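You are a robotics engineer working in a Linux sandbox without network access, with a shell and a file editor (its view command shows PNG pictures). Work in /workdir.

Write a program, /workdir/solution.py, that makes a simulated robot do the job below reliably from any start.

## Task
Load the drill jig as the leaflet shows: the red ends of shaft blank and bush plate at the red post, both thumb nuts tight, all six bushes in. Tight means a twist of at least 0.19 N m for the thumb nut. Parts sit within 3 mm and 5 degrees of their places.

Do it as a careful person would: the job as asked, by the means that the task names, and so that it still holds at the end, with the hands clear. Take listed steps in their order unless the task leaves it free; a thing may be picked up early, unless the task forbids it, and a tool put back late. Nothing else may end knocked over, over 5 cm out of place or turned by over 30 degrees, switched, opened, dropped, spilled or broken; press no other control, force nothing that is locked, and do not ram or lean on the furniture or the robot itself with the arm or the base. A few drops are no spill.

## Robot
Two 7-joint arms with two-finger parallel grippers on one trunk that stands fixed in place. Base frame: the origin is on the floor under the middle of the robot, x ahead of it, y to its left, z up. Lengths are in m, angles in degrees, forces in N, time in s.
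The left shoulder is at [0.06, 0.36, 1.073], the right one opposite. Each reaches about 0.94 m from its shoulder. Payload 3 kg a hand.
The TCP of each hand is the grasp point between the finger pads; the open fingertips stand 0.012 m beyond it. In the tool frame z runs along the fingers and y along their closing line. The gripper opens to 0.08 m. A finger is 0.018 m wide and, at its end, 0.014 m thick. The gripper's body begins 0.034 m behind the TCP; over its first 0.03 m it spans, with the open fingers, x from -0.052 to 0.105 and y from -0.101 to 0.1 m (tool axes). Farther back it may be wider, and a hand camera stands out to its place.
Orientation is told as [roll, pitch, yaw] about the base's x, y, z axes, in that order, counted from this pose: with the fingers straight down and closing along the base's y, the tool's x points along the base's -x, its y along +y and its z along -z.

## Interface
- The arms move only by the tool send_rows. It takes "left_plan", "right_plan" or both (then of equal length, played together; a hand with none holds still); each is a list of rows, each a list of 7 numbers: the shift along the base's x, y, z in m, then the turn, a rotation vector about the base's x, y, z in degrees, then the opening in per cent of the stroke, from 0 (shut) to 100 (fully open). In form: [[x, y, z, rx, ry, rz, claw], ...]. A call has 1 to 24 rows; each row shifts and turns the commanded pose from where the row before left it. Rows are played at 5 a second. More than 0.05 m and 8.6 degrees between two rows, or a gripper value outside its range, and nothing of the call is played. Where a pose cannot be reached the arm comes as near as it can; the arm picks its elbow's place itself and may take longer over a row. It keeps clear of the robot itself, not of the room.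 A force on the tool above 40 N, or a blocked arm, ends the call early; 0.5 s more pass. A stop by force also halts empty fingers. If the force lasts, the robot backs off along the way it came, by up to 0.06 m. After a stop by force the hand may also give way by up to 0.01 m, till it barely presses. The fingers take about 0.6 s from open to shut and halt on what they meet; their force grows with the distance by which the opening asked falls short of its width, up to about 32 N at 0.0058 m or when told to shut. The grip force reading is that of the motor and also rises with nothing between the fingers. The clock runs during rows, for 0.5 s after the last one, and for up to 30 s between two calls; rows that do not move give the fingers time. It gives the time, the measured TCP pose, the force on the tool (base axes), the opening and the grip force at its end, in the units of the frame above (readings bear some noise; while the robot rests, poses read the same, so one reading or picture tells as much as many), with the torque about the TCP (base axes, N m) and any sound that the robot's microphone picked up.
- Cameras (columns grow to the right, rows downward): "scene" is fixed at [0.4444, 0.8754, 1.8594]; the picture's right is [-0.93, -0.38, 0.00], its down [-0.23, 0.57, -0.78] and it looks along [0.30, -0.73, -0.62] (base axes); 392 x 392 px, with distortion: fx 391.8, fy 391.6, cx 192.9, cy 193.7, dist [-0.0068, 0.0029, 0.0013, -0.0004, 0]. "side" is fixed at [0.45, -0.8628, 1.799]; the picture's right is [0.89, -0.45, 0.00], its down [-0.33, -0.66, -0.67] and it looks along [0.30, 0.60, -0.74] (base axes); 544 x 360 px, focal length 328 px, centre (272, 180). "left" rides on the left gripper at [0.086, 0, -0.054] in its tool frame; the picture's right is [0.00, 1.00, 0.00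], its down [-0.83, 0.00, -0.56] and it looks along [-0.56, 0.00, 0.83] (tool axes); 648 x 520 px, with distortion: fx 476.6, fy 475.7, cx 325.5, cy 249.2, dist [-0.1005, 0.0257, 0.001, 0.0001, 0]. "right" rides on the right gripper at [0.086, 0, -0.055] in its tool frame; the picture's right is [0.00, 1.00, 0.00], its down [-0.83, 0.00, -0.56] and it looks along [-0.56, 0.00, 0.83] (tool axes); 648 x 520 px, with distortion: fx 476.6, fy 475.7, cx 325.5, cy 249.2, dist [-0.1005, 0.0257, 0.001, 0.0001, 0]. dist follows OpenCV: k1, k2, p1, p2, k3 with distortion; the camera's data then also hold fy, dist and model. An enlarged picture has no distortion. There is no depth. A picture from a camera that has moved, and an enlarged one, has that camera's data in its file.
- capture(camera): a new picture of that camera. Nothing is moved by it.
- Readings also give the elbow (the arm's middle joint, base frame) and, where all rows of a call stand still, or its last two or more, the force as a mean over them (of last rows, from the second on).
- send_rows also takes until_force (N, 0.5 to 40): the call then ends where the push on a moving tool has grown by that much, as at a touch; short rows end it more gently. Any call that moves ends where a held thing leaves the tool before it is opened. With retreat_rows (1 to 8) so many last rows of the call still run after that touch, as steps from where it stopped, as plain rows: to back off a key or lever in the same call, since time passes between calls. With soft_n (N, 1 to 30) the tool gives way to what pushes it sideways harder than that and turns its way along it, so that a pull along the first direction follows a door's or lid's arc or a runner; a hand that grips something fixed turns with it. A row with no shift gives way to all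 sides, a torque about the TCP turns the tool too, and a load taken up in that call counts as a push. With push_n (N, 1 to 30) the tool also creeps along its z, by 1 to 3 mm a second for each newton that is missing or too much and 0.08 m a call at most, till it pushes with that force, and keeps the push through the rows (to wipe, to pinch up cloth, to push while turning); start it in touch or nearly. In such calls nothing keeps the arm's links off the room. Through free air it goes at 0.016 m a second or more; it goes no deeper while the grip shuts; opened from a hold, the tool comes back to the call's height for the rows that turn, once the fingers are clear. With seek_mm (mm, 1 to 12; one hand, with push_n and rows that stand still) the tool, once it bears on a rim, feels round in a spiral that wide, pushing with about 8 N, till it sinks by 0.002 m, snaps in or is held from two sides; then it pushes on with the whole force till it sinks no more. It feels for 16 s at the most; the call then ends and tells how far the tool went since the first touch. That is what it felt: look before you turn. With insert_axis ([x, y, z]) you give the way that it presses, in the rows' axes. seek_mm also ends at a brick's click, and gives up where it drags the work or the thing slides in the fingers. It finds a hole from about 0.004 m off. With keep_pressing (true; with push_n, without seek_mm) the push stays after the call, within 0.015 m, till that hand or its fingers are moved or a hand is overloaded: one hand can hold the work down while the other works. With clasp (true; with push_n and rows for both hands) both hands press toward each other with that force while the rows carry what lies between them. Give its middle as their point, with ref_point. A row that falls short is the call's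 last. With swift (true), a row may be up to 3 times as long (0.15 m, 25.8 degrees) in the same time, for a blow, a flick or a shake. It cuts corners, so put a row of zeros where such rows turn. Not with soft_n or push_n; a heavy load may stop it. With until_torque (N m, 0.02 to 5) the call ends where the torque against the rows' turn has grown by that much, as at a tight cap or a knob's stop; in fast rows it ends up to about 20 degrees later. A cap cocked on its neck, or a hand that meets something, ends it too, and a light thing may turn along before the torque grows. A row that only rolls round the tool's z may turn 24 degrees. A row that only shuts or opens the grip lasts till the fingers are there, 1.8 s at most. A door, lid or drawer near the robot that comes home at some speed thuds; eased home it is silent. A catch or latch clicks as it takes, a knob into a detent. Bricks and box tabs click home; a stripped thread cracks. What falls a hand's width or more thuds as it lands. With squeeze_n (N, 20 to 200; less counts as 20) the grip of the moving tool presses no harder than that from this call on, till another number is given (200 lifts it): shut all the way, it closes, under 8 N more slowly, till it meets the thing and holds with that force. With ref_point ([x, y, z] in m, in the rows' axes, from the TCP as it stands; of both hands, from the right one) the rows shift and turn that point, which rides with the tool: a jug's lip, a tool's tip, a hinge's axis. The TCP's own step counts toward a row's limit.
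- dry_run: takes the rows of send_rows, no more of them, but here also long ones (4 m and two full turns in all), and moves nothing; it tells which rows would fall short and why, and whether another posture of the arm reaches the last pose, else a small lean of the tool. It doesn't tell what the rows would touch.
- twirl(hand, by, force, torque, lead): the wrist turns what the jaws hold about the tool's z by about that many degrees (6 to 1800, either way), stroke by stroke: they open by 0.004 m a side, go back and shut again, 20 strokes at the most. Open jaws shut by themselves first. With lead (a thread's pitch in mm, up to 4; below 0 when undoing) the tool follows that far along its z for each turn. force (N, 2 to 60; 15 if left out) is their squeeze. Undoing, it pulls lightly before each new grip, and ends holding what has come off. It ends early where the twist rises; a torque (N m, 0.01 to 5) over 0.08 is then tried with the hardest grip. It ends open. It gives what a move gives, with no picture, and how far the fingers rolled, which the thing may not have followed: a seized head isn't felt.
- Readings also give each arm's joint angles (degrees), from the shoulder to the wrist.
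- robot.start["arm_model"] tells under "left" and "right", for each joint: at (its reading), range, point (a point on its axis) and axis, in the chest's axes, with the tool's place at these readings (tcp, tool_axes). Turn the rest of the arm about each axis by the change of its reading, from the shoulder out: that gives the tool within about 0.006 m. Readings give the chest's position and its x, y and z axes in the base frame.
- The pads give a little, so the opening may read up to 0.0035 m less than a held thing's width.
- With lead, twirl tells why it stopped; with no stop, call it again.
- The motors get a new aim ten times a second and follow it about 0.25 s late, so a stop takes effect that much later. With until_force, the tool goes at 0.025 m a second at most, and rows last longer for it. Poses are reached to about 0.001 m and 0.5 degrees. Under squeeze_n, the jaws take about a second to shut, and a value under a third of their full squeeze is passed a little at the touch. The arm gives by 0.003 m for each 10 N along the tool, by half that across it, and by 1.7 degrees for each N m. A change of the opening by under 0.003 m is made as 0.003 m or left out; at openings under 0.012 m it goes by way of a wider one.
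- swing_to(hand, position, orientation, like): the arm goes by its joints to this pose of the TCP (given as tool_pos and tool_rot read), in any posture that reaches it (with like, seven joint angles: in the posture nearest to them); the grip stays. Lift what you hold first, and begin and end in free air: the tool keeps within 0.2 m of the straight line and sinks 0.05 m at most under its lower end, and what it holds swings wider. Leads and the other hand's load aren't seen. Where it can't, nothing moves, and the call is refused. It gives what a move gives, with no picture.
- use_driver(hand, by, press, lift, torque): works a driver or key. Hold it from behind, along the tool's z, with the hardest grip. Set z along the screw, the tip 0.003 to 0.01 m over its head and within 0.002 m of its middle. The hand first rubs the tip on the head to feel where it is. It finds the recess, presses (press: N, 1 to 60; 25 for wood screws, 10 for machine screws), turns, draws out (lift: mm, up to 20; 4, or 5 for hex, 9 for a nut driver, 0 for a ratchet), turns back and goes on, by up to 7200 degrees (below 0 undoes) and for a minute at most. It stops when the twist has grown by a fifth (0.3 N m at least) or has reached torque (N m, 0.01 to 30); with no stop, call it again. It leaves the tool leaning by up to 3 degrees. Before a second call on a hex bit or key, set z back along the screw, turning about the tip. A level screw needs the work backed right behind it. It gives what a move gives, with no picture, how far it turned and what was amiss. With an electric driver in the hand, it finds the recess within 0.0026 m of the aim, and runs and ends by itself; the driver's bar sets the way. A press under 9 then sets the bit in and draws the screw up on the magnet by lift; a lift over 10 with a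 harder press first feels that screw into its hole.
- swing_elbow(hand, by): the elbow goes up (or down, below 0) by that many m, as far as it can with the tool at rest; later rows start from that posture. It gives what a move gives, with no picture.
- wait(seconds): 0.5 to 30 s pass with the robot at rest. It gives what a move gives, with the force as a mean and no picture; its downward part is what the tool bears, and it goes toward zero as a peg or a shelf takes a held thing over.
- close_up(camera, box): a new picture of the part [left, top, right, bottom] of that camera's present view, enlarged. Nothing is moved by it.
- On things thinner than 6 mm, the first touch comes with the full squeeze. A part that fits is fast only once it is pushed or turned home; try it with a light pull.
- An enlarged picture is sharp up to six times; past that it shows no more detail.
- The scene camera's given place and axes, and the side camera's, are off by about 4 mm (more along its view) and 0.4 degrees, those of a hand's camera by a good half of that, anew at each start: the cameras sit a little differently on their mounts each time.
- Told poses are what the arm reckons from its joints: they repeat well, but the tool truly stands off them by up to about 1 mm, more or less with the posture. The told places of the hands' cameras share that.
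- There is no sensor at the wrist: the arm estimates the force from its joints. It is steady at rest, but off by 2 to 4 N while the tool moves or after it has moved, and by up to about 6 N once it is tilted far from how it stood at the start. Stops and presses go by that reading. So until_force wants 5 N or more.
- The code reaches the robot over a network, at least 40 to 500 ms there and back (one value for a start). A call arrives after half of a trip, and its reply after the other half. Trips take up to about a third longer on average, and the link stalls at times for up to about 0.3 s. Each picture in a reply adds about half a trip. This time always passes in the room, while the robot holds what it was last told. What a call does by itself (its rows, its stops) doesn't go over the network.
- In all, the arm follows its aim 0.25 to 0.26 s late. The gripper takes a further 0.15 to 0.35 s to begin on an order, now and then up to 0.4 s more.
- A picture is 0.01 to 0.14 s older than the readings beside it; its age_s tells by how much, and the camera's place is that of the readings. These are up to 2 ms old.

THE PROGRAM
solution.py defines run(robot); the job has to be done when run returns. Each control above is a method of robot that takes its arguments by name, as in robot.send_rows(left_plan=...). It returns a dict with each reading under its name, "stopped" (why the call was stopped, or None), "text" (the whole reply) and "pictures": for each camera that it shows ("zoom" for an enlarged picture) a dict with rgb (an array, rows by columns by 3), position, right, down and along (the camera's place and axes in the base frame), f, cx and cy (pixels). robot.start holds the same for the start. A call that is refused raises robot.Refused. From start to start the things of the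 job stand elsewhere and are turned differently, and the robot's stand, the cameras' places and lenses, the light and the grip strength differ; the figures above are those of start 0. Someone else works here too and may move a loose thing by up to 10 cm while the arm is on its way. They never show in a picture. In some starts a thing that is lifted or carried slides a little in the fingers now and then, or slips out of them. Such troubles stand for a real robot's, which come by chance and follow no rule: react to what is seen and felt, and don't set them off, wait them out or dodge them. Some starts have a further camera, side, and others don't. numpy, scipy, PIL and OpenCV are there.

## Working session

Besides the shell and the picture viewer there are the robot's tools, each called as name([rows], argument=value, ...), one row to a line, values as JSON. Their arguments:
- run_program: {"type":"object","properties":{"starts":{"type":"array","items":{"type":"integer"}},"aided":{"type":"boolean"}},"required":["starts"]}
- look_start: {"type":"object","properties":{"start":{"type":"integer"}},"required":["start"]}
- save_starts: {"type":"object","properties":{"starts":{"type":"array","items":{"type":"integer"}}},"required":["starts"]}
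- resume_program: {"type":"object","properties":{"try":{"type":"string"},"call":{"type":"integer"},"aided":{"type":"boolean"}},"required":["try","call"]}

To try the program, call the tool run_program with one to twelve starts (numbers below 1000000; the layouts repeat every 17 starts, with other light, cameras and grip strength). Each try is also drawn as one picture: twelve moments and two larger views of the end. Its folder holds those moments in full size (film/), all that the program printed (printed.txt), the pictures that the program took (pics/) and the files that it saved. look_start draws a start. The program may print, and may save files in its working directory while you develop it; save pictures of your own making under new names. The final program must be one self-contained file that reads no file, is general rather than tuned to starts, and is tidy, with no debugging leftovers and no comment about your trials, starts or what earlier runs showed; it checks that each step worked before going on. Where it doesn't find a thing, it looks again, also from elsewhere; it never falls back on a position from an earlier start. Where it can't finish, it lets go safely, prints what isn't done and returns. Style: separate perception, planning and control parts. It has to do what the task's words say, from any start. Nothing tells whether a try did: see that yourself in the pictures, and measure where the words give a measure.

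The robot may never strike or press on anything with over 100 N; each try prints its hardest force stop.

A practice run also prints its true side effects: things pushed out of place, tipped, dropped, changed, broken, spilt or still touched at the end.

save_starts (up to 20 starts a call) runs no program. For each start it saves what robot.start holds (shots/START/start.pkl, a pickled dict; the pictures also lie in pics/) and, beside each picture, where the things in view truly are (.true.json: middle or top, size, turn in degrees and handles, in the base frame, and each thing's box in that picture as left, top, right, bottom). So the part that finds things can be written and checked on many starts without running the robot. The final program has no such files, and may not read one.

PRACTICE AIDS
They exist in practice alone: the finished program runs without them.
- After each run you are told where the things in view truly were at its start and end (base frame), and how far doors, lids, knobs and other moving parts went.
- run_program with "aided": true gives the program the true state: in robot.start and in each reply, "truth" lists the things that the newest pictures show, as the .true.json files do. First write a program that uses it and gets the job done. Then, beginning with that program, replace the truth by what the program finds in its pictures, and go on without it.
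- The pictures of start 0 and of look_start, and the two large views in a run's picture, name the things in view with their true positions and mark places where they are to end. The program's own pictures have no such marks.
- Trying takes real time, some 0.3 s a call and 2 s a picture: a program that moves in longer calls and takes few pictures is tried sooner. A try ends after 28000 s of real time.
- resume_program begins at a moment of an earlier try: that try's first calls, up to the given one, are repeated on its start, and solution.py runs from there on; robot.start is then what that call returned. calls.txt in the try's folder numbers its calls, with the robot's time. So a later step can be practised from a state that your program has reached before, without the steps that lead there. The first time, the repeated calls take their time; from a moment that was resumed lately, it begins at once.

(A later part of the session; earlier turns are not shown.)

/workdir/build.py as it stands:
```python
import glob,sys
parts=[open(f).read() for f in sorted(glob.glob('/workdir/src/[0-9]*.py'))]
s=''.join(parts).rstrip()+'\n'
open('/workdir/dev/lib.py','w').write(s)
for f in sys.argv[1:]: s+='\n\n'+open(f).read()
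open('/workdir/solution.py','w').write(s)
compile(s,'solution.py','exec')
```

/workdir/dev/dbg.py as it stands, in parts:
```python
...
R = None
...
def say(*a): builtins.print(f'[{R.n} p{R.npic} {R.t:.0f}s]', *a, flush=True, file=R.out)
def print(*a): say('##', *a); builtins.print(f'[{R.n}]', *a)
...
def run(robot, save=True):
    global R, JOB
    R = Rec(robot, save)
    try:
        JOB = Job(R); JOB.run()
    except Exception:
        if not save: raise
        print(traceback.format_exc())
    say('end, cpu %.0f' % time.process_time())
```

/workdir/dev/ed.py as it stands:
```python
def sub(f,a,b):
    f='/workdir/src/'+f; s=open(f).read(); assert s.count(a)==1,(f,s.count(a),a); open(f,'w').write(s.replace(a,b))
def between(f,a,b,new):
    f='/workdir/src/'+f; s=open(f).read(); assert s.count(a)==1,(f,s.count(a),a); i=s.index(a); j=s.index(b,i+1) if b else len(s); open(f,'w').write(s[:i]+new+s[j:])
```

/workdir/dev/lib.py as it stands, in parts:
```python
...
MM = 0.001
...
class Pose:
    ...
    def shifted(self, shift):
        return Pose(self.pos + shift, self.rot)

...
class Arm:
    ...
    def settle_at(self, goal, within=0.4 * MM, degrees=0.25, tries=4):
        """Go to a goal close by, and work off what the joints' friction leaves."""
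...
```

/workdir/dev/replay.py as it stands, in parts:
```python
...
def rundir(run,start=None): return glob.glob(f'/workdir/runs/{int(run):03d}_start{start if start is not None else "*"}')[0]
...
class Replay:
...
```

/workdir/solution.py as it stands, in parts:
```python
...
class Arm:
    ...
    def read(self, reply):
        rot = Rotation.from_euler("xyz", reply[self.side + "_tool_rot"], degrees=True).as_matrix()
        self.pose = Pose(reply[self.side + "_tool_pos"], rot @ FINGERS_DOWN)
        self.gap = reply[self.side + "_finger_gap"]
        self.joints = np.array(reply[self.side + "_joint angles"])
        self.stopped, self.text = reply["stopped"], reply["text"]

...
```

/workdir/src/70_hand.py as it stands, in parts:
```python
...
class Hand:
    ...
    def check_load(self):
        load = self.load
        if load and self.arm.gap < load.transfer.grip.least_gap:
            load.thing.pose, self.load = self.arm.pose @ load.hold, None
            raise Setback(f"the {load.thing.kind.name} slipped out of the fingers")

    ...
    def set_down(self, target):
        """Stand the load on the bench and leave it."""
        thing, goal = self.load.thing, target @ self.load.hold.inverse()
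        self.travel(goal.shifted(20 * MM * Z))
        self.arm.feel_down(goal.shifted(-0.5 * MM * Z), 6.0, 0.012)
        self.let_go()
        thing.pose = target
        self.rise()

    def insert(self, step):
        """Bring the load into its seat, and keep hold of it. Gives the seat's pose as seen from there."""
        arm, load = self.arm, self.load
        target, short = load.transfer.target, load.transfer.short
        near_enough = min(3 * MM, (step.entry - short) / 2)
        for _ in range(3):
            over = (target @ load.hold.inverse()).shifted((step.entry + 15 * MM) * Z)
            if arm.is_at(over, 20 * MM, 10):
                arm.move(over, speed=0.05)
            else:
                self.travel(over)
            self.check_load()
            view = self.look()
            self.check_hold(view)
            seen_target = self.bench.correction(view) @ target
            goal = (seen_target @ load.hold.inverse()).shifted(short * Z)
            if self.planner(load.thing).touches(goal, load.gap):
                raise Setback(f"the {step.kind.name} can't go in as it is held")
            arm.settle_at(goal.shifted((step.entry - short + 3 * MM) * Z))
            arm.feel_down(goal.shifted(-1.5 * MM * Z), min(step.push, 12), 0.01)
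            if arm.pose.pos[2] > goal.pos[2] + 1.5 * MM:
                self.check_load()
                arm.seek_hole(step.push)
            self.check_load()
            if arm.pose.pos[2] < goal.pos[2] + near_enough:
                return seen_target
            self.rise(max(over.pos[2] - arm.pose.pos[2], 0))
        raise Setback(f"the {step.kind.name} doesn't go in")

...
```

run_program(starts=[34,36,39,40,41,43], aided=true)

```text
start 34: the program ran to its end; ended at 82 s after 40 calls; force stops 0; side effects: none; picture: runs/021_start34/film.png
truly, at the start (base frame, m): vee block middle [0.543, -0.489, 0.815], turned -9.0 degrees; vee block middle [0.632, -0.508, 0.815], turned -13.0 degrees; shaft blank middle [0.474, -0.23, 0.819], turned 90.0 degrees; bush plate middle [0.541, -0.267, 0.806], turned -85.0 degrees; drill bush middle [0.534, 0.01, 0.815], turned -90.0 degrees; drill bush middle [0.489, -0.054, 0.81], turned 127.0 degrees; drill bush middle [0.609, 0.091, 0.81], turned 49.0 degrees; drill bush middle [0.57, -0.026, 0.815], turned -90.0 degrees; drill bush middle [0.662, -0.019, 0.81], turned 115.0 degrees; drill bush middle [0.697, -0.104, 0.81], turned 103.0 degrees; thumb nut middle [0.444, -0.015, 0.807], turned 16.0 degrees; thumb nut middle [0.467, -0.472, 0.807], turned -99.0 degrees; yellow plug middle [0.55, 0.126, 0.806], turned 180.0 degrees; blue plug middle [0.521, 0.121, 0.806], turned 180.0 degrees; red plug middle [0.494, 0.126, 0.806], turned 0.0 degrees; reject crate middle [0.82, -0.09, 0.837], turned -90.0 degrees
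truly, at the end (base frame, m): vee block middle [0.543, -0.489, 0.815], turned -9.0 degrees; vee block middle [0.632, -0.508, 0.815], turned -13.0 degrees; shaft blank middle [0.474, -0.23, 0.819], turned 90.0 degrees; bush plate middle [0.541, -0.267, 0.806], turned -85.0 degrees; drill bush middle [0.534, 0.01, 0.815], turned -90.0 degrees; drill bush middle [0.489, -0.054, 0.81], turned 127.0 degrees; drill bush middle [0.609, 0.091, 0.81], turned 49.0 degrees; drill bush middle [0.57, -0.026, 0.815], turned -90.0 degrees; drill bush middle [0.662, -0.019, 0.81], turned 115.0 degrees; drill bush middle [0.697, -0.104, 0.81], turned 103.0 degrees; thumb nut middle [0.444, -0.015, 0.807], turned 16.0 degrees; thumb nut middle [0.467, -0.472, 0.807], turned -99.0 degrees; power key of the roller stand middle [0.742, -0.41, 0.821], slid to -0.0 (shut 0.0, open 0.002); idle roller middle [0.771, -0.41, 0.85], turned to 0.0 degrees (shut 0.0, open 360.0); driven roller middle [0.798, -0.41, 0.85], turned to 0.0 degrees (shut 0.0, open 360.0)
truly, parts that move: power key of the roller stand slides from 0 (shut) to 2 (open) mm: -0 at the start, -0 to -0 on the way, -0 at the end; idle roller turns from 0 (shut) to 360 (open) degrees: 0 at the start, 0 to 0 on the way, 0 at the end; driven roller turns from 0 (shut) to 360 (open) degrees: 0 at the start, 0 to 0 on the way, 0 at the end
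[40] Traceback (most recent call last):
  File "solution.py", line 2058, in run
    JOB = Job(R); JOB.run()
                  ~~~~~~~^^
  File "solution.py", line 1956, in run
    self.survey()
    ~~~~~~~~~~~^^
  File "solution.py", line 1818, in survey
    self.look_for(kind, views)
    ~~~~~~~~~~~~~^^^^^^^^^^^^^
  File "solution.py", line 2052, in la
    return _la(s, kind, views)
  File "solution.py", line 1830, in look_for
    self.examine(candidate, views)
    ~~~~~~~~~~~~^^^^^^^^^^^^^^^^^^
  File "solution.py", line 1839, in examine
    thing = views and bench.recognise(candidate, views)
                      ~~~~~~~~~~~~~~~^^^^^^^^^^^^^^^^^^
  File "solution.py", line 2019, in g
    t0 = time.process_time(); r = f(*a, **k); dt = time.process_time() - t0
                                  ~^^^^^^^^^
  File "solution.py", line 966, in recognise
    fits += [fit for fit in self.tumbled_fits(thing, views) if fit.support > to_beat]
                            ~~~~~~~~~~~~~~~~~^^^^^^^^^^^^^^
  File "solution.py", line 951, in tumbled_fits
    fits += self.fits_of(kind, poses, views, reaches_mm=reaches_mm, slack=slack)
            ~~~~~~~~~~~~^^^^^^^^^^^^^^^^^^^^^^^^^^^^^^^^^^^^^^^^^^^^^^^^^^^^^^^^
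  File "solution.py", line 942, in fits_of
    fits = [fit_thing(kind, views, pose, hidden=hidden, **options) for pose in poses]
            ~~~~~~~~~^^^^^^^^^^^^^^^^^^^^^^^^^^^^^^^^^^^^^^^^^^^^^
  File "solution.py", line 2035, in fit_thing
    if k.get('slack') == (3, 3, 0.4, 0, 0, 4): say('again', len(views), th_s(r))
       ^^^^^^^^^^^^^^^^^^^^^^^^^^^^^^^^^^^^^^
ValueError: The truth value of an array with more than one element is ambiguous. Use a.any() or a.all()

start 36: the program ran to its end; ended at 69 s after 39 calls; force stops 0; side effects: none; picture: runs/021_start36/film.png
truly, at the start (base frame, m): vee block middle [0.63, -0.249, 0.815], turned -38.0 degrees; vee block middle [0.493, -0.458, 0.815], turned -156.0 degrees; shaft blank middle [0.424, -0.23, 0.819], turned 90.0 degrees; bush plate middle [0.491, -0.249, 0.806], turned -92.0 degrees; drill bush middle [0.484, 0.01, 0.815], turned -90.0 degrees; drill bush middle [0.52, 0.01, 0.815], turned -105.0 degrees; drill bush middle [0.569, 0.06, 0.81], turned 78.0 degrees; drill bush middle [0.609, -0.055, 0.81], turned -173.0 degrees; drill bush middle [0.609, 0.072, 0.81], turned -6.0 degrees; drill bush middle [0.608, 0.009, 0.81], turned -156.0 degrees; thumb nut middle [0.412, -0.013, 0.807], turned 71.0 degrees; thumb nut middle [0.4, -0.47, 0.807], turned -44.0 degrees; yellow plug middle [0.5, 0.126, 0.806], turned -180.0 degrees; blue plug middle [0.471, 0.121, 0.806], turned -180.0 degrees; red plug middle [0.444, 0.126, 0.806], turned 0.0 degrees; green plug middle [0.413, 0.121, 0.806], turned -180.0 degrees
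truly, at the end (base frame, m): vee block middle [0.63, -0.249, 0.815], turned -38.0 degrees; vee block middle [0.493, -0.458, 0.815], turned -156.0 degrees; shaft blank middle [0.424, -0.23, 0.819], turned 90.0 degrees; bush plate middle [0.491, -0.249, 0.806], turned -92.0 degrees; drill bush middle [0.484, 0.01, 0.815], turned -90.0 degrees; drill bush middle [0.52, 0.01, 0.815], turned -105.0 degrees; drill bush middle [0.569, 0.06, 0.81], turned 78.0 degrees; drill bush middle [0.609, -0.055, 0.81], turned -173.0 degrees; drill bush middle [0.609, 0.072, 0.81], turned -6.0 degrees; drill bush middle [0.608, 0.009, 0.81], turned -156.0 degrees; thumb nut middle [0.412, -0.013, 0.807], turned 71.0 degrees; thumb nut middle [0.4, -0.47, 0.807], turned -44.0 degrees; power key of the roller stand middle [0.692, -0.41, 0.821], slid to -0.0 (shut 0.0, open 0.002); idle roller middle [0.722, -0.41, 0.85], turned to 0.0 degrees (shut 0.0, open 360.0); driven roller middle [0.748, -0.41, 0.85], turned to 0.0 degrees (shut 0.0, open 360.0); reject crate middle [0.77, -0.09, 0.837], turned -90.0 degrees
truly, parts that move: power key of the roller stand slides from 0 (shut) to 2 (open) mm: -0 at the start, -0 to -0 on the way, -0 at the end; idle roller turns from 0 (shut) to 360 (open) degrees: 0 at the start, 0 to 0 on the way, 0 at the end; driven roller turns from 0 (shut) to 360 (open) degrees: 0 at the start, 0 to 0 on the way, 0 at the end
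[39] Traceback (most recent call last):
  File "solution.py", line 2058, in run
    JOB = Job(R); JOB.run()
                  ~~~~~~~^^
  File "solution.py", line 1956, in run
    self.survey()
    ~~~~~~~~~~~^^
  File "solution.py", line 1818, in survey
    self.look_for(kind, views)
    ~~~~~~~~~~~~~^^^^^^^^^^^^^
  File "solution.py", line 2052, in la
    return _la(s, kind, views)
  File "solution.py", line 1830, in look_for
    self.examine(candidate, views)
    ~~~~~~~~~~~~^^^^^^^^^^^^^^^^^^
  File "solution.py", line 1839, in examine
    thing = views and bench.recognise(candidate, views)
                      ~~~~~~~~~~~~~~~^^^^^^^^^^^^^^^^^^
  File "solution.py", line 2019, in g
    t0 = time.process_time(); r = f(*a, **k); dt = time.process_time() - t0
                                  ~^^^^^^^^^
  File "solution.py", line 966, in recognise
    fits += [fit for fit in self.tumbled_fits(thing, views) if fit.support > to_beat]
                            ~~~~~~~~~~~~~~~~~^^^^^^^^^^^^^^
  File "solution.py", line 951, in tumbled_fits
    fits += self.fits_of(kind, poses, views, reaches_mm=reaches_mm, slack=slack)
            ~~~~~~~~~~~~^^^^^^^^^^^^^^^^^^^^^^^^^^^^^^^^^^^^^^^^^^^^^^^^^^^^^^^^
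  File "solution.py", line 942, in fits_of
    fits = [fit_thing(kind, views, pose, hidden=hidden, **options) for pose in poses]
            ~~~~~~~~~^^^^^^^^^^^^^^^^^^^^^^^^^^^^^^^^^^^^^^^^^^^^^
  File "solution.py", line 2035, in fit_thing
    if k.get('slack') == (3, 3, 0.4, 0, 0, 4): say('again', len(views), th_s(r))
       ^^^^^^^^^^^^^^^^^^^^^^^^^^^^^^^^^^^^^^
ValueError: The truth value of an array with more than one element is ambiguous. Use a.any() or a.all()

start 39: the program ran to its end; ended at 72 s after 38 calls; force stops 0; side effects: none; picture: runs/021_start39/film.png
truly, at the start (base frame, m): vee block middle [0.565, -0.524, 0.815], turned 77.0 degrees; vee block middle [0.492, -0.547, 0.815], turned 76.0 degrees; shaft blank middle [0.474, -0.28, 0.819], turned 90.0 degrees; bush plate middle [0.531, -0.3, 0.806], turned -92.0 degrees; drill bush middle [0.467, -0.043, 0.81], turned 22.0 degrees; drill bush middle [0.486, -0.003, 0.81], turned 150.0 degrees; drill bush middle [0.669, 0.04, 0.81], turned 143.0 degrees; drill bush middle [0.689, -0.072, 0.81], turned -145.0 degrees; drill bush middle [0.628, 0.022, 0.81], turned -51.0 degrees; drill bush middle [0.688, -0.211, 0.81], turned -61.0 degrees; thumb nut middle [0.489, -0.116, 0.807], turned 158.0 degrees; thumb nut middle [0.445, -0.493, 0.807], turned 20.0 degrees; yellow plug middle [0.55, 0.076, 0.806], turned -180.0 degrees; blue plug middle [0.521, 0.071, 0.806], turned -180.0 degrees; red plug middle [0.494, 0.076, 0.806], turned 0.0 degrees; green plug middle [0.463, 0.071, 0.806], turned -180.0 degrees
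truly, at the end (base frame, m): vee block middle [0.565, -0.524, 0.815], turned 77.0 degrees; vee block middle [0.492, -0.547, 0.815], turned 76.0 degrees; shaft blank middle [0.474, -0.28, 0.819], turned 90.0 degrees; bush plate middle [0.531, -0.3, 0.806], turned -92.0 degrees; drill bush middle [0.467, -0.043, 0.81], turned 22.0 degrees; drill bush middle [0.486, -0.003, 0.81], turned 150.0 degrees; drill bush middle [0.669, 0.04, 0.81], turned 143.0 degrees; drill bush middle [0.689, -0.072, 0.81], turned -145.0 degrees; drill bush middle [0.628, 0.022, 0.81], turned -51.0 degrees; drill bush middle [0.688, -0.211, 0.81], turned -61.0 degrees; thumb nut middle [0.489, -0.116, 0.807], turned 158.0 degrees; thumb nut middle [0.445, -0.493, 0.807], turned 20.0 degrees; power key of the roller stand middle [0.742, -0.46, 0.821], slid to -0.0 (shut 0.0, open 0.002); idle roller middle [0.772, -0.46, 0.85], turned to 0.0 degrees (shut 0.0, open 360.0); driven roller middle [0.798, -0.46, 0.85], turned to 0.0 degrees (shut 0.0, open 360.0)
truly, parts that move: idle roller turns from 0 (shut) to 360 (open) degrees: 0 at the start, 0 to 0 on the way, 0 at the end; power key of the roller stand slides from 0 (shut) to 2 (open) mm: -0 at the start, -0 to -0 on the way, -0 at the end; driven roller turns from 0 (shut) to 360 (open) degrees: 0 at the start, 0 to 0 on the way, 0 at the end
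[38] Traceback (most recent call last):
  File "solution.py", line 2058, in run
    JOB = Job(R); JOB.run()
                  ~~~~~~~^^
  File "solution.py", line 1956, in run
    self.survey()
    ~~~~~~~~~~~^^
  File "solution.py", line 1818, in survey
    self.look_for(kind, views)
    ~~~~~~~~~~~~~^^^^^^^^^^^^^
  File "solution.py", line 2052, in la
    return _la(s, kind, views)
  File "solution.py", line 1830, in look_for
    self.examine(candidate, views)
    ~~~~~~~~~~~~^^^^^^^^^^^^^^^^^^
  File "solution.py", line 1839, in examine
    thing = views and bench.recognise(candidate, views)
                      ~~~~~~~~~~~~~~~^^^^^^^^^^^^^^^^^^
  File "solution.py", line 2019, in g
    t0 = time.process_time(); r = f(*a, **k); dt = time.process_time() - t0
                                  ~^^^^^^^^^
  File "solution.py", line 966, in recognise
    fits += [fit for fit in self.tumbled_fits(thing, views) if fit.support > to_beat]
                            ~~~~~~~~~~~~~~~~~^^^^^^^^^^^^^^
  File "solution.py", line 951, in tumbled_fits
    fits += self.fits_of(kind, poses, views, reaches_mm=reaches_mm, slack=slack)
            ~~~~~~~~~~~~^^^^^^^^^^^^^^^^^^^^^^^^^^^^^^^^^^^^^^^^^^^^^^^^^^^^^^^^
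  File "solution.py", line 942, in fits_of
    fits = [fit_thing(kind, views, pose, hidden=hidden, **options) for pose in poses]
            ~~~~~~~~~^^^^^^^^^^^^^^^^^^^^^^^^^^^^^^^^^^^^^^^^^^^^^
  File "solution.py", line 2035, in fit_thing
    if k.get('slack') == (3, 3, 0.4, 0, 0, 4): say('again', len(views), th_s(r))
       ^^^^^^^^^^^^^^^^^^^^^^^^^^^^^^^^^^^^^^
ValueError: The truth value of an array with more than one element is ambiguous. Use a.any() or a.all()

start 40: the program ran to its end; ended at 138 s after 73 calls; force stops 0; side effects: none; picture: runs/021_start40/film.png
truly, at the start (base frame, m): vee block middle [0.648, -0.43, 0.815], turned -8.0 degrees; vee block middle [0.696, -0.302, 0.815], turned 169.0 degrees; shaft blank middle [0.474, -0.23, 0.819], turned 90.0 degrees; bush plate middle [0.545, -0.211, 0.806], turned -86.0 degrees; drill bush middle [0.466, -0.058, 0.81], turned -96.0 degrees; drill bush middle [0.534, -0.026, 0.815], turned -90.0 degrees; drill bush middle [0.611, -0.057, 0.81], turned -114.0 degrees; drill bush middle [0.551, 0.073, 0.81], turned 171.0 degrees; drill bush middle [0.674, -0.021, 0.81], turned 23.0 degrees; drill bush middle [0.59, 0.104, 0.81], turned -119.0 degrees; thumb nut middle [0.468, -0.008, 0.807], turned -88.0 degrees; thumb nut middle [0.522, -0.503, 0.807], turned -64.0 degrees; yellow plug middle [0.55, 0.126, 0.806], turned -180.0 degrees; blue plug middle [0.521, 0.121, 0.806], turned -180.0 degrees; red plug middle [0.494, 0.126, 0.806], turned 0.0 degrees; green plug middle [0.463, 0.121, 0.806], turned -180.0 degrees
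truly, at the end (base frame, m): vee block middle [0.648, -0.43, 0.815], turned -8.0 degrees; vee block middle [0.696, -0.302, 0.815], turned 169.0 degrees; shaft blank middle [0.474, -0.23, 0.819], turned 90.0 degrees; bush plate middle [0.545, -0.211, 0.806], turned -86.0 degrees; drill bush middle [0.466, -0.058, 0.81], turned -96.0 degrees; drill bush middle [0.534, -0.026, 0.815], turned -90.0 degrees; drill bush middle [0.611, -0.057, 0.81], turned -114.0 degrees; drill bush middle [0.551, 0.073, 0.81], turned 171.0 degrees; drill bush middle [0.674, -0.021, 0.81], turned 23.0 degrees; drill bush middle [0.59, 0.104, 0.81], turned -119.0 degrees; thumb nut middle [0.468, -0.008, 0.807], turned -88.0 degrees; thumb nut middle [0.522, -0.503, 0.807], turned -64.0 degrees; blue plug middle [0.521, 0.121, 0.806], turned -180.0 degrees; red plug middle [0.494, 0.126, 0.806], turned 0.0 degrees; green plug middle [0.463, 0.121, 0.806], turned -180.0 degrees; yellow plug middle [0.55, 0.126, 0.806], turned -180.0 degrees
truly, parts that move: power key of the roller stand slides from 0 (shut) to 2 (open) mm: -0 at the start, -0 to -0 on the way, -0 at the end; idle roller turns from 0 (shut) to 360 (open) degrees: 0 at the start, 0 to 0 on the way, 0 at the end; driven roller turns from 0 (shut) to 360 (open) degrees: 0 at the start, 0 to 0 on the way, 0 at the end
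[73] Traceback (most recent call last):
  File "solution.py", line 2058, in run
    JOB = Job(R); JOB.run()
                  ~~~~~~~^^
  File "solution.py", line 1956, in run
    self.survey()
    ~~~~~~~~~~~^^
  File "solution.py", line 1818, in survey
    self.look_for(kind, views)
    ~~~~~~~~~~~~~^^^^^^^^^^^^^
  File "solution.py", line 2052, in la
    return _la(s, kind, views)
  File "solution.py", line 1830, in look_for
    self.examine(candidate, views)
    ~~~~~~~~~~~~^^^^^^^^^^^^^^^^^^
  File "solution.py", line 1839, in examine
    thing = views and bench.recognise(candidate, views)
                      ~~~~~~~~~~~~~~~^^^^^^^^^^^^^^^^^^
  File "solution.py", line 2019, in g
    t0 = time.process_time(); r = f(*a, **k); dt = time.process_time() - t0
                                  ~^^^^^^^^^
  File "solution.py", line 966, in recognise
    fits += [fit for fit in self.tumbled_fits(thing, views) if fit.support > to_beat]
                            ~~~~~~~~~~~~~~~~~^^^^^^^^^^^^^^
  File "solution.py", line 951, in tumbled_fits
    fits += self.fits_of(kind, poses, views, reaches_mm=reaches_mm, slack=slack)
            ~~~~~~~~~~~~^^^^^^^^^^^^^^^^^^^^^^^^^^^^^^^^^^^^^^^^^^^^^^^^^^^^^^^^
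  File "solution.py", line 942, in fits_of
    fits = [fit_thing(kind, views, pose, hidden=hidden, **options) for pose in poses]
            ~~~~~~~~~^^^^^^^^^^^^^^^^^^^^^^^^^^^^^^^^^^^^^^^^^^^^^
  File "solution.py", line 2035, in fit_thing
    if k.get('slack') == (3, 3, 0.4, 0, 0, 4): say('again', len(views), th_s(r))
       ^^^^^^^^^^^^^^^^^^^^^^^^^^^^^^^^^^^^^^
ValueError: The truth value of an array with more than one element is ambiguous. Use a.any() or a.all()

start 41: the program ran to its end; ended at 335 s after 167 calls; force stops 0; side effects: none; picture: runs/021_start41/film.png
truly, at the start (base frame, m): vee block middle [0.724, -0.485, 0.815], turned -48.0 degrees; vee block middle [0.573, -0.493, 0.815], turned 161.0 degrees; shaft blank middle [0.524, -0.23, 0.819], turned 90.0 degrees; bush plate middle [0.583, -0.208, 0.806], turned -102.0 degrees; drill bush middle [0.65, -0.062, 0.81], turned 0.0 degrees; drill bush middle [0.513, 0.024, 0.81], turned -6.0 degrees; drill bush middle [0.734, -0.054, 0.81], turned -77.0 degrees; drill bush middle [0.649, 0.114, 0.81], turned -38.0 degrees; drill bush middle [0.732, -0.008, 0.81], turned 23.0 degrees; drill bush middle [0.715, 0.056, 0.81], turned -47.0 degrees; thumb nut middle [0.512, -0.025, 0.807], turned -93.0 degrees; thumb nut middle [0.521, -0.405, 0.807], turned 98.0 degrees; blue plug middle [0.571, 0.121, 0.806], turned -180.0 degrees; red plug middle [0.544, 0.126, 0.806], turned 0.0 degrees; yellow plug middle [0.6, 0.126, 0.806], turned -180.0 degrees; green plug middle [0.513, 0.121, 0.806], turned -180.0 degrees
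truly, at the end (base frame, m): vee block middle [0.672, -0.284, 0.825], turned -90.0 degrees; vee block middle [0.672, -0.168, 0.825], turned 90.0 degrees; shaft blank middle [0.619, -0.221, 0.829], turned -43.0 degrees; bush plate middle [0.583, -0.208, 0.806], turned -102.0 degrees; drill bush middle [0.65, -0.062, 0.81], turned 0.0 degrees; drill bush middle [0.513, 0.024, 0.81], turned -6.0 degrees; drill bush middle [0.734, -0.054, 0.81], turned -77.0 degrees; drill bush middle [0.649, 0.114, 0.81], turned -38.0 degrees; drill bush middle [0.732, -0.008, 0.81], turned 23.0 degrees; drill bush middle [0.715, 0.056, 0.81], turned -47.0 degrees; thumb nut middle [0.512, -0.025, 0.807], turned -93.0 degrees; thumb nut middle [0.521, -0.405, 0.807], turned 98.0 degrees; power key of the roller stand middle [0.792, -0.41, 0.821], slid to -0.0 (shut 0.0, open 0.002); idle roller middle [0.822, -0.41, 0.85], turned to 0.0 degrees (shut 0.0, open 360.0); driven roller middle [0.848, -0.41, 0.85], turned to 0.0 degrees (shut 0.0, open 360.0); reject crate middle [0.87, -0.09, 0.837], turned -90.0 degrees
truly, parts that move: idle roller turns from 0 (shut) to 360 (open) degrees: 0 at the start, 0 to 0 on the way, 0 at the end; power key of the roller stand slides from 0 (shut) to 2 (open) mm: -0 at the start, -0 to -0 on the way, -0 at the end; driven roller turns from 0 (shut) to 360 (open) degrees: 0 at the start, 0 to 0 on the way, 0 at the end
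[118] Setback: the vee block slipped out of the fingers.
[135] Setback: the shaft blank slipped out of the fingers.
[167] Traceback (most recent call last):
  File "solution.py", line 2058, in run
    JOB = Job(R); JOB.run()
                  ~~~~~~~^^
  File "solution.py", line 1963, in run
    self.do_step(step)
    ~~~~~~~~~~~~^^^^^^
  File "solution.py", line 1940, in do_step
    elif not self.attempt(step, thing, transfer):
             ~~~~~~~~~~~~^^^^^^^^^^^^^^^^^^^^^^^
  File "solution.py", line 1908, in attempt
    self.look_again(thing)
    ~~~~~~~~~~~~~~~^^^^^^^
  File "solution.py", line 1917, in look_again
    self.survey()
    ~~~~~~~~~~~^^
  File "solution.py", line 1818, in survey
    self.look_for(kind, views)
    ~~~~~~~~~~~~~^^^^^^^^^^^^^
  File "solution.py", line 2052, in la
    return _la(s, kind, views)
  File "solution.py", line 1830, in look_for
    self.examine(candidate, views)
    ~~~~~~~~~~~~^^^^^^^^^^^^^^^^^^
  File "solution.py", line 1839, in examine
    thing = views and bench.recognise(candidate, views)
                      ~~~~~~~~~~~~~~~^^^^^^^^^^^^^^^^^^
  File "solution.py", line 2019, in g
    t0 = time.process_time(); r = f(*a, **k); dt = time.process_time() - t0
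                                  ~^^^^^^^^^
  File "solution.py", line 966, in recognise
    fits += [fit for fit in self.tumbled_fits(thing, views) if fit.support > to_beat]
                            ~~~~~~~~~~~~~~~~~^^^^^^^^^^^^^^
  File "solution.py", line 951, in tumbled_fits
    fits += self.fits_of(kind, poses, views, reaches_mm=reaches_mm, slack=slack)
            ~~~~~~~~~~~~^^^^^^^^^^^^^^^^^^^^^^^^^^^^^^^^^^^^^^^^^^^^^^^^^^^^^^^^
  File "solution.py", line 942, in fits_of
    fits = [fit_thing(kind, views, pose, hidden=hidden, **options) for pose in poses]
            ~~~~~~~~~^^^^^^^^^^^^^^^^^^^^^^^^^^^^^^^^^^^^^^^^^^^^^
  File "solution.py", line 2035, in fit_thing
    if k.get('slack') == (3, 3, 0.4, 0, 0, 4): say('again', len(views), th_s(r))
       ^^^^^^^^^^^^^^^^^^^^^^^^^^^^^^^^^^^^^^
ValueError: The truth value of an array with more than one element is ambiguous. Use a.any() or a.all()

start 43: the program ran to its end; ended at 73 s after 39 calls; force stops 0; side effects: none; picture: runs/021_start43/film.png
truly, at the start (base frame, m): vee block middle [0.434, -0.458, 0.815], turned -174.0 degrees; vee block middle [0.495, -0.473, 0.815], turned -172.0 degrees; shaft blank middle [0.424, -0.28, 0.819], turned 90.0 degrees; bush plate middle [0.498, -0.267, 0.806], turned -87.0 degrees; drill bush middle [0.463, 0.02, 0.81], turned -153.0 degrees; drill bush middle [0.484, -0.076, 0.815], turned -90.0 degrees; drill bush middle [0.647, -0.081, 0.81], turned -69.0 degrees; drill bush middle [0.612, 0.023, 0.81], turned -45.0 degrees; drill bush middle [0.418, -0.058, 0.81], turned 150.0 degrees; drill bush middle [0.634, -0.028, 0.81], turned 66.0 degrees; thumb nut middle [0.414, -0.011, 0.807], turned -49.0 degrees; thumb nut middle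 [0.387, -0.446, 0.807], turned -3.0 degrees; yellow plug middle [0.5, 0.076, 0.806], turned 180.0 degrees; blue plug middle [0.471, 0.071, 0.806], turned 180.0 degrees; red plug middle [0.444, 0.076, 0.806], turned 0.0 degrees; reject crate middle [0.77, -0.14, 0.837], turned -90.0 degrees
truly, at the end (base frame, m): vee block middle [0.434, -0.458, 0.815], turned -174.0 degrees; vee block middle [0.495, -0.473, 0.815], turned -172.0 degrees; shaft blank middle [0.424, -0.28, 0.819], turned 90.0 degrees; bush plate middle [0.498, -0.267, 0.806], turned -87.0 degrees; drill bush middle [0.463, 0.02, 0.81], turned -153.0 degrees; drill bush middle [0.484, -0.076, 0.815], turned -90.0 degrees; drill bush middle [0.647, -0.081, 0.81], turned -69.0 degrees; drill bush middle [0.612, 0.023, 0.81], turned -45.0 degrees; drill bush middle [0.418, -0.058, 0.81], turned 150.0 degrees; drill bush middle [0.634, -0.028, 0.81], turned 66.0 degrees; thumb nut middle [0.414, -0.011, 0.807], turned -49.0 degrees; thumb nut middle [0.387, -0.446, 0.807], turned -3.0 degrees; idle roller middle [0.721, -0.46, 0.85], turned to 0.0 degrees (shut 0.0, open 360.0); driven roller middle [0.748, -0.46, 0.85], turned to 0.0 degrees (shut 0.0, open 360.0)
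truly, parts that move: idle roller turns from 0 (shut) to 360 (open) degrees: 0 at the start, 0 to 0 on the way, 0 at the end; power key of the roller stand slides from 0 (shut) to 2 (open) mm: -0 at the start, -0 to -0 on the way, -0 at the end; driven roller turns from 0 (shut) to 360 (open) degrees: 0 at the start, 0 to 0 on the way, 0 at the end
[39] Traceback (most recent call last):
  File "solution.py", line 2058, in run
    JOB = Job(R); JOB.run()
                  ~~~~~~~^^
  File "solution.py", line 1956, in run
    self.survey()
    ~~~~~~~~~~~^^
  File "solution.py", line 1818, in survey
    self.look_for(kind, views)
    ~~~~~~~~~~~~~^^^^^^^^^^^^^
  File "solution.py", line 2052, in la
    return _la(s, kind, views)
  File "solution.py", line 1830, in look_for
    self.examine(candidate, views)
    ~~~~~~~~~~~~^^^^^^^^^^^^^^^^^^
  File "solution.py", line 1839, in examine
    thing = views and bench.recognise(candidate, views)
                      ~~~~~~~~~~~~~~~^^^^^^^^^^^^^^^^^^
  File "solution.py", line 2019, in g
    t0 = time.process_time(); r = f(*a, **k); dt = time.process_time() - t0
                                  ~^^^^^^^^^
  File "solution.py", line 966, in recognise
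    fits += [fit for fit in self.tumbled_fits(thing, views) if fit.support > to_beat]
                            ~~~~~~~~~~~~~~~~~^^^^^^^^^^^^^^
  File "solution.py", line 951, in tumbled_fits
    fits += self.fits_of(kind, poses, views, reaches_mm=reaches_mm, slack=slack)
            ~~~~~~~~~~~~^^^^^^^^^^^^^^^^^^^^^^^^^^^^^^^^^^^^^^^^^^^^^^^^^^^^^^^^
  File "solution.py", line 942, in fits_of
    fits = [fit_thing(kind, views, pose, hidden=hidden, **options) for pose in poses]
            ~~~~~~~~~^^^^^^^^^^^^^^^^^^^^^^^^^^^^^^^^^^^^^^^^^^^^^
  File "solution.py", line 2035, in fit_thing
    if k.get('slack') == (3, 3, 0.4, 0, 0, 4): say('again', len(views), th_s(r))
       ^^^^^^^^^^^^^^^^^^^^^^^^^^^^^^^^^^^^^^
ValueError: The truth value of an array with more than one element is ambiguous. Use a.any() or a.all()
```

```bash
cd /workdir/dev && python3 - <<'E'
s=open('dbg.py').read()
s=s.replace("if k.get('slack') == (3, 3, 0.4, 0, 0, 4)","if tuple(k.get('slack', ())) == (3, 3, 0.4, 0, 0, 4)")
s=s.replace("print(traceback.format_exc())","say(traceback.format_exc()); builtins.print('CRASH', traceback.format_exc()[-300:])")
open('dbg.py','w').write(s)
E
cat > smoke.py <<'E'
"""smoke.py RUN START [until]: replay a recording against the present solution.py"""
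import sys,types
from replay import *
M=types.ModuleType('sol'); sys.modules['sol']=M; exec(open('/workdir/solution.py').read(),M.__dict__)
M.say=lambda *a: print(f'[{M.R.n}]',*a,flush=True)
try: M.run(Replay(rundir(sys.argv[1],sys.argv[2]),int(sys.argv[3]) if len(sys.argv)>3 else 10**9),save=False)
except End as e: print(e)
E
cd .. && python3 build.py dev/dbg.py dev/drop.py && cd dev && python3 smoke.py 21 41 | cut -c1-190 | tail -32
```

```text
[57] recognise drill bush guess [648.1 114.8 809.6] -> drill bush [648.9 114.5 809.7] up 1.00 s0.91 err [-0.1  0.5 -0.3] tilt 0 yaw -38.0 col 0.79 
[64] recognise drill bush guess [714.1  56.8 809.6] -> drill bush [715.3  56.6 810.2] up 1.00 s0.92 err [0.3 0.6 0.2] tilt 0 yaw -47.0 col 0.77 
[68] recognise drill bush guess [650.1 -61.2 809.6] -> drill bush [650.  -61.4 809.9] up 1.00 s0.94 err [-0.   0.6 -0.1] tilt 0 yaw 0.0 col 0.85 
[72] recognise drill bush guess [732.1  -7.2 809.6] -> drill bush [731.7  -7.2 809.9] up 1.00 s0.98 err [-0.3  0.8 -0.1] tilt 0 yaw 23.0 col 0.79 
[77] recognise drill bush guess [734.1 -53.2 809.6] -> drill bush [734.1 -53.  809.3] up 1.00 s0.95 err [ 0.1  1.  -0.7] tilt 0 yaw -77.0 col 0.80 
[77] PLAN vee block [ 724.2 -484.3  814.9] up 1.00 s0.89 err [ 0.2  0.7 -0.1] tilt 0 yaw -48.0 :: c6.3 g5.7 sw0 firm 1 seat 54 room4 sh0 pick [43.  0.  0.] place [0. 0. 0.] tool [ 0. 32.]
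[79] again 1 vee block [ 724.  -484.4  814.8] up 1.00 s0.96 err [-0.   0.6 -0.2] tilt 0 yaw -48.0
[88] take gap 29.8 hold [ 5.2  0.  32.9] [-90.   -0.  179.8] joints [-16.8  37.3   7.5  96.9  -6.2  46.1 -49.4] 
[90] fit_held vee block moved [-0.6  0.2  0.4] [-0.  -0.3  0.1] err [ 0.1  0.7 -0.6] tilt 0 yaw -90.0 
[90] correction [ 0.1 -0.2 -0.1] yaw -0.03 
[96] insert off goal [ 0.4  0.3 -0.2] F [-0.1  0.8  0.9] 
[99] is_seated True err [ 0.2  0.9 -0.4] tilt 0 yaw -90.0 
[99] PLAN vee block [ 573.6 -491.9  815.1] up 1.00 s0.95 err [0.6 1.1 0.1] tilt 0 yaw 161.0 :: c4.6 g4.5 sw0 firm 1 seat -62 room4 sh0 pick [71.  0.  0.] place [0. 0. 0.] tool [ 0. 32.]
[101] again 1 vee block [ 573.2 -492.   814.8] up 1.00 s1.00 err [ 0.2  1.  -0.2] tilt 0 yaw 161.0
[110] take gap 29.8 hold [-0.4 -0.  32.7] [-90.    0.  179.9] joints [-23.9  17.    9.1 131.3  -4.7  32.5 -82.1] 
[112] fit_held vee block moved [-0.5 -0.   0.1] [ 0.2 -0.3 -0.1] err [-0.1  0.7 -0.4] tilt 1 yaw 90.0 
[112] correction [0.1 0.1 0.1] yaw -0.01 
[116] DROP vee block [ 671.5 -167.   869.9] gap 0.0
[118] send_rows {'until_force': 10} stopped in row 10 : FORCE;  z 852.2
[118] ## Setback: the vee block slipped out of the fingers.
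[118] Setback: the vee block slipped out of the fingers.
[123] recognise vee block guess [ 672.1 -166.8  830.6] -> vee block [ 672.4 -167.2  824.8] up 1.00 s0.97 err [ 0.4  0.8 -0.2] tilt 0 yaw 90.0 col 0.96 
[123] PLAN shaft blank [ 524.2 -229.4  818.9] up 1.00 s0.70 err [ 0.2  0.6 -0.1] tilt 0 yaw 90.0 :: c3.9 g1.3 sw0 firm 1 seat 0 room4 sh0 pick [90.  0.  0.] place [-90.   0.   0.] tool [16. 
[125] again 1 shaft blank [ 524.  -228.6  818.8] up 1.00 s0.94 err [ 0.   1.4 -0.2] tilt 0 yaw 90.0
[132] take gap 9.3 hold [15.4  0.   5.3] [-180.    0.  180.] joints [ -3.2  13.4  19.7 140.   -9.6  27.7 -65.4] 
[135] DROP shaft blank [ 632.4 -225.   921.5] gap 0.0
[135] ## Setback: the shaft blank slipped out of the fingers.
[135] Setback: the shaft blank slipped out of the fingers.
[167] remap 13 views (3s)
[167] recognise shaft blank guess [ 706.1 -301.2  852.6] -> shaft blank [ 618.9 -220.3  828.6] up 0.98 s0.53 err [-0.1  0.7 -0.4] tilt 14 yaw -43.0 col 0.86 (21s)
[167] PLAN shaft blank [ 618.9 -220.3  828.6] up 0.98 s0.53 err [-0.1  0.7 -0.4] tilt 14 yaw -43.0 :: c2.4 g1.3 sw0 firm 1 seat 0 room4 sh0 pick [137.  11.   0.] place [90.  0.  0.] tool [16
end of record
```

```bash
cd /workdir/dev && python3 - <<'E'
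from ed import *
sub('70_hand.py','''            arm.settle_at(goal.shifted((step.entry - short + 3 * MM) * Z))
''','''            arm.settle_at(goal.shifted((step.entry - short + 3 * MM) * Z))
            self.check_load()
''')
sub('70_hand.py','''6.0, 0.012)
''','''6.0, 0.012)
        self.check_load()
''')
E
cd .. && python3 build.py dev/dbg.py dev/drop.py
```

```text
(no output)
```

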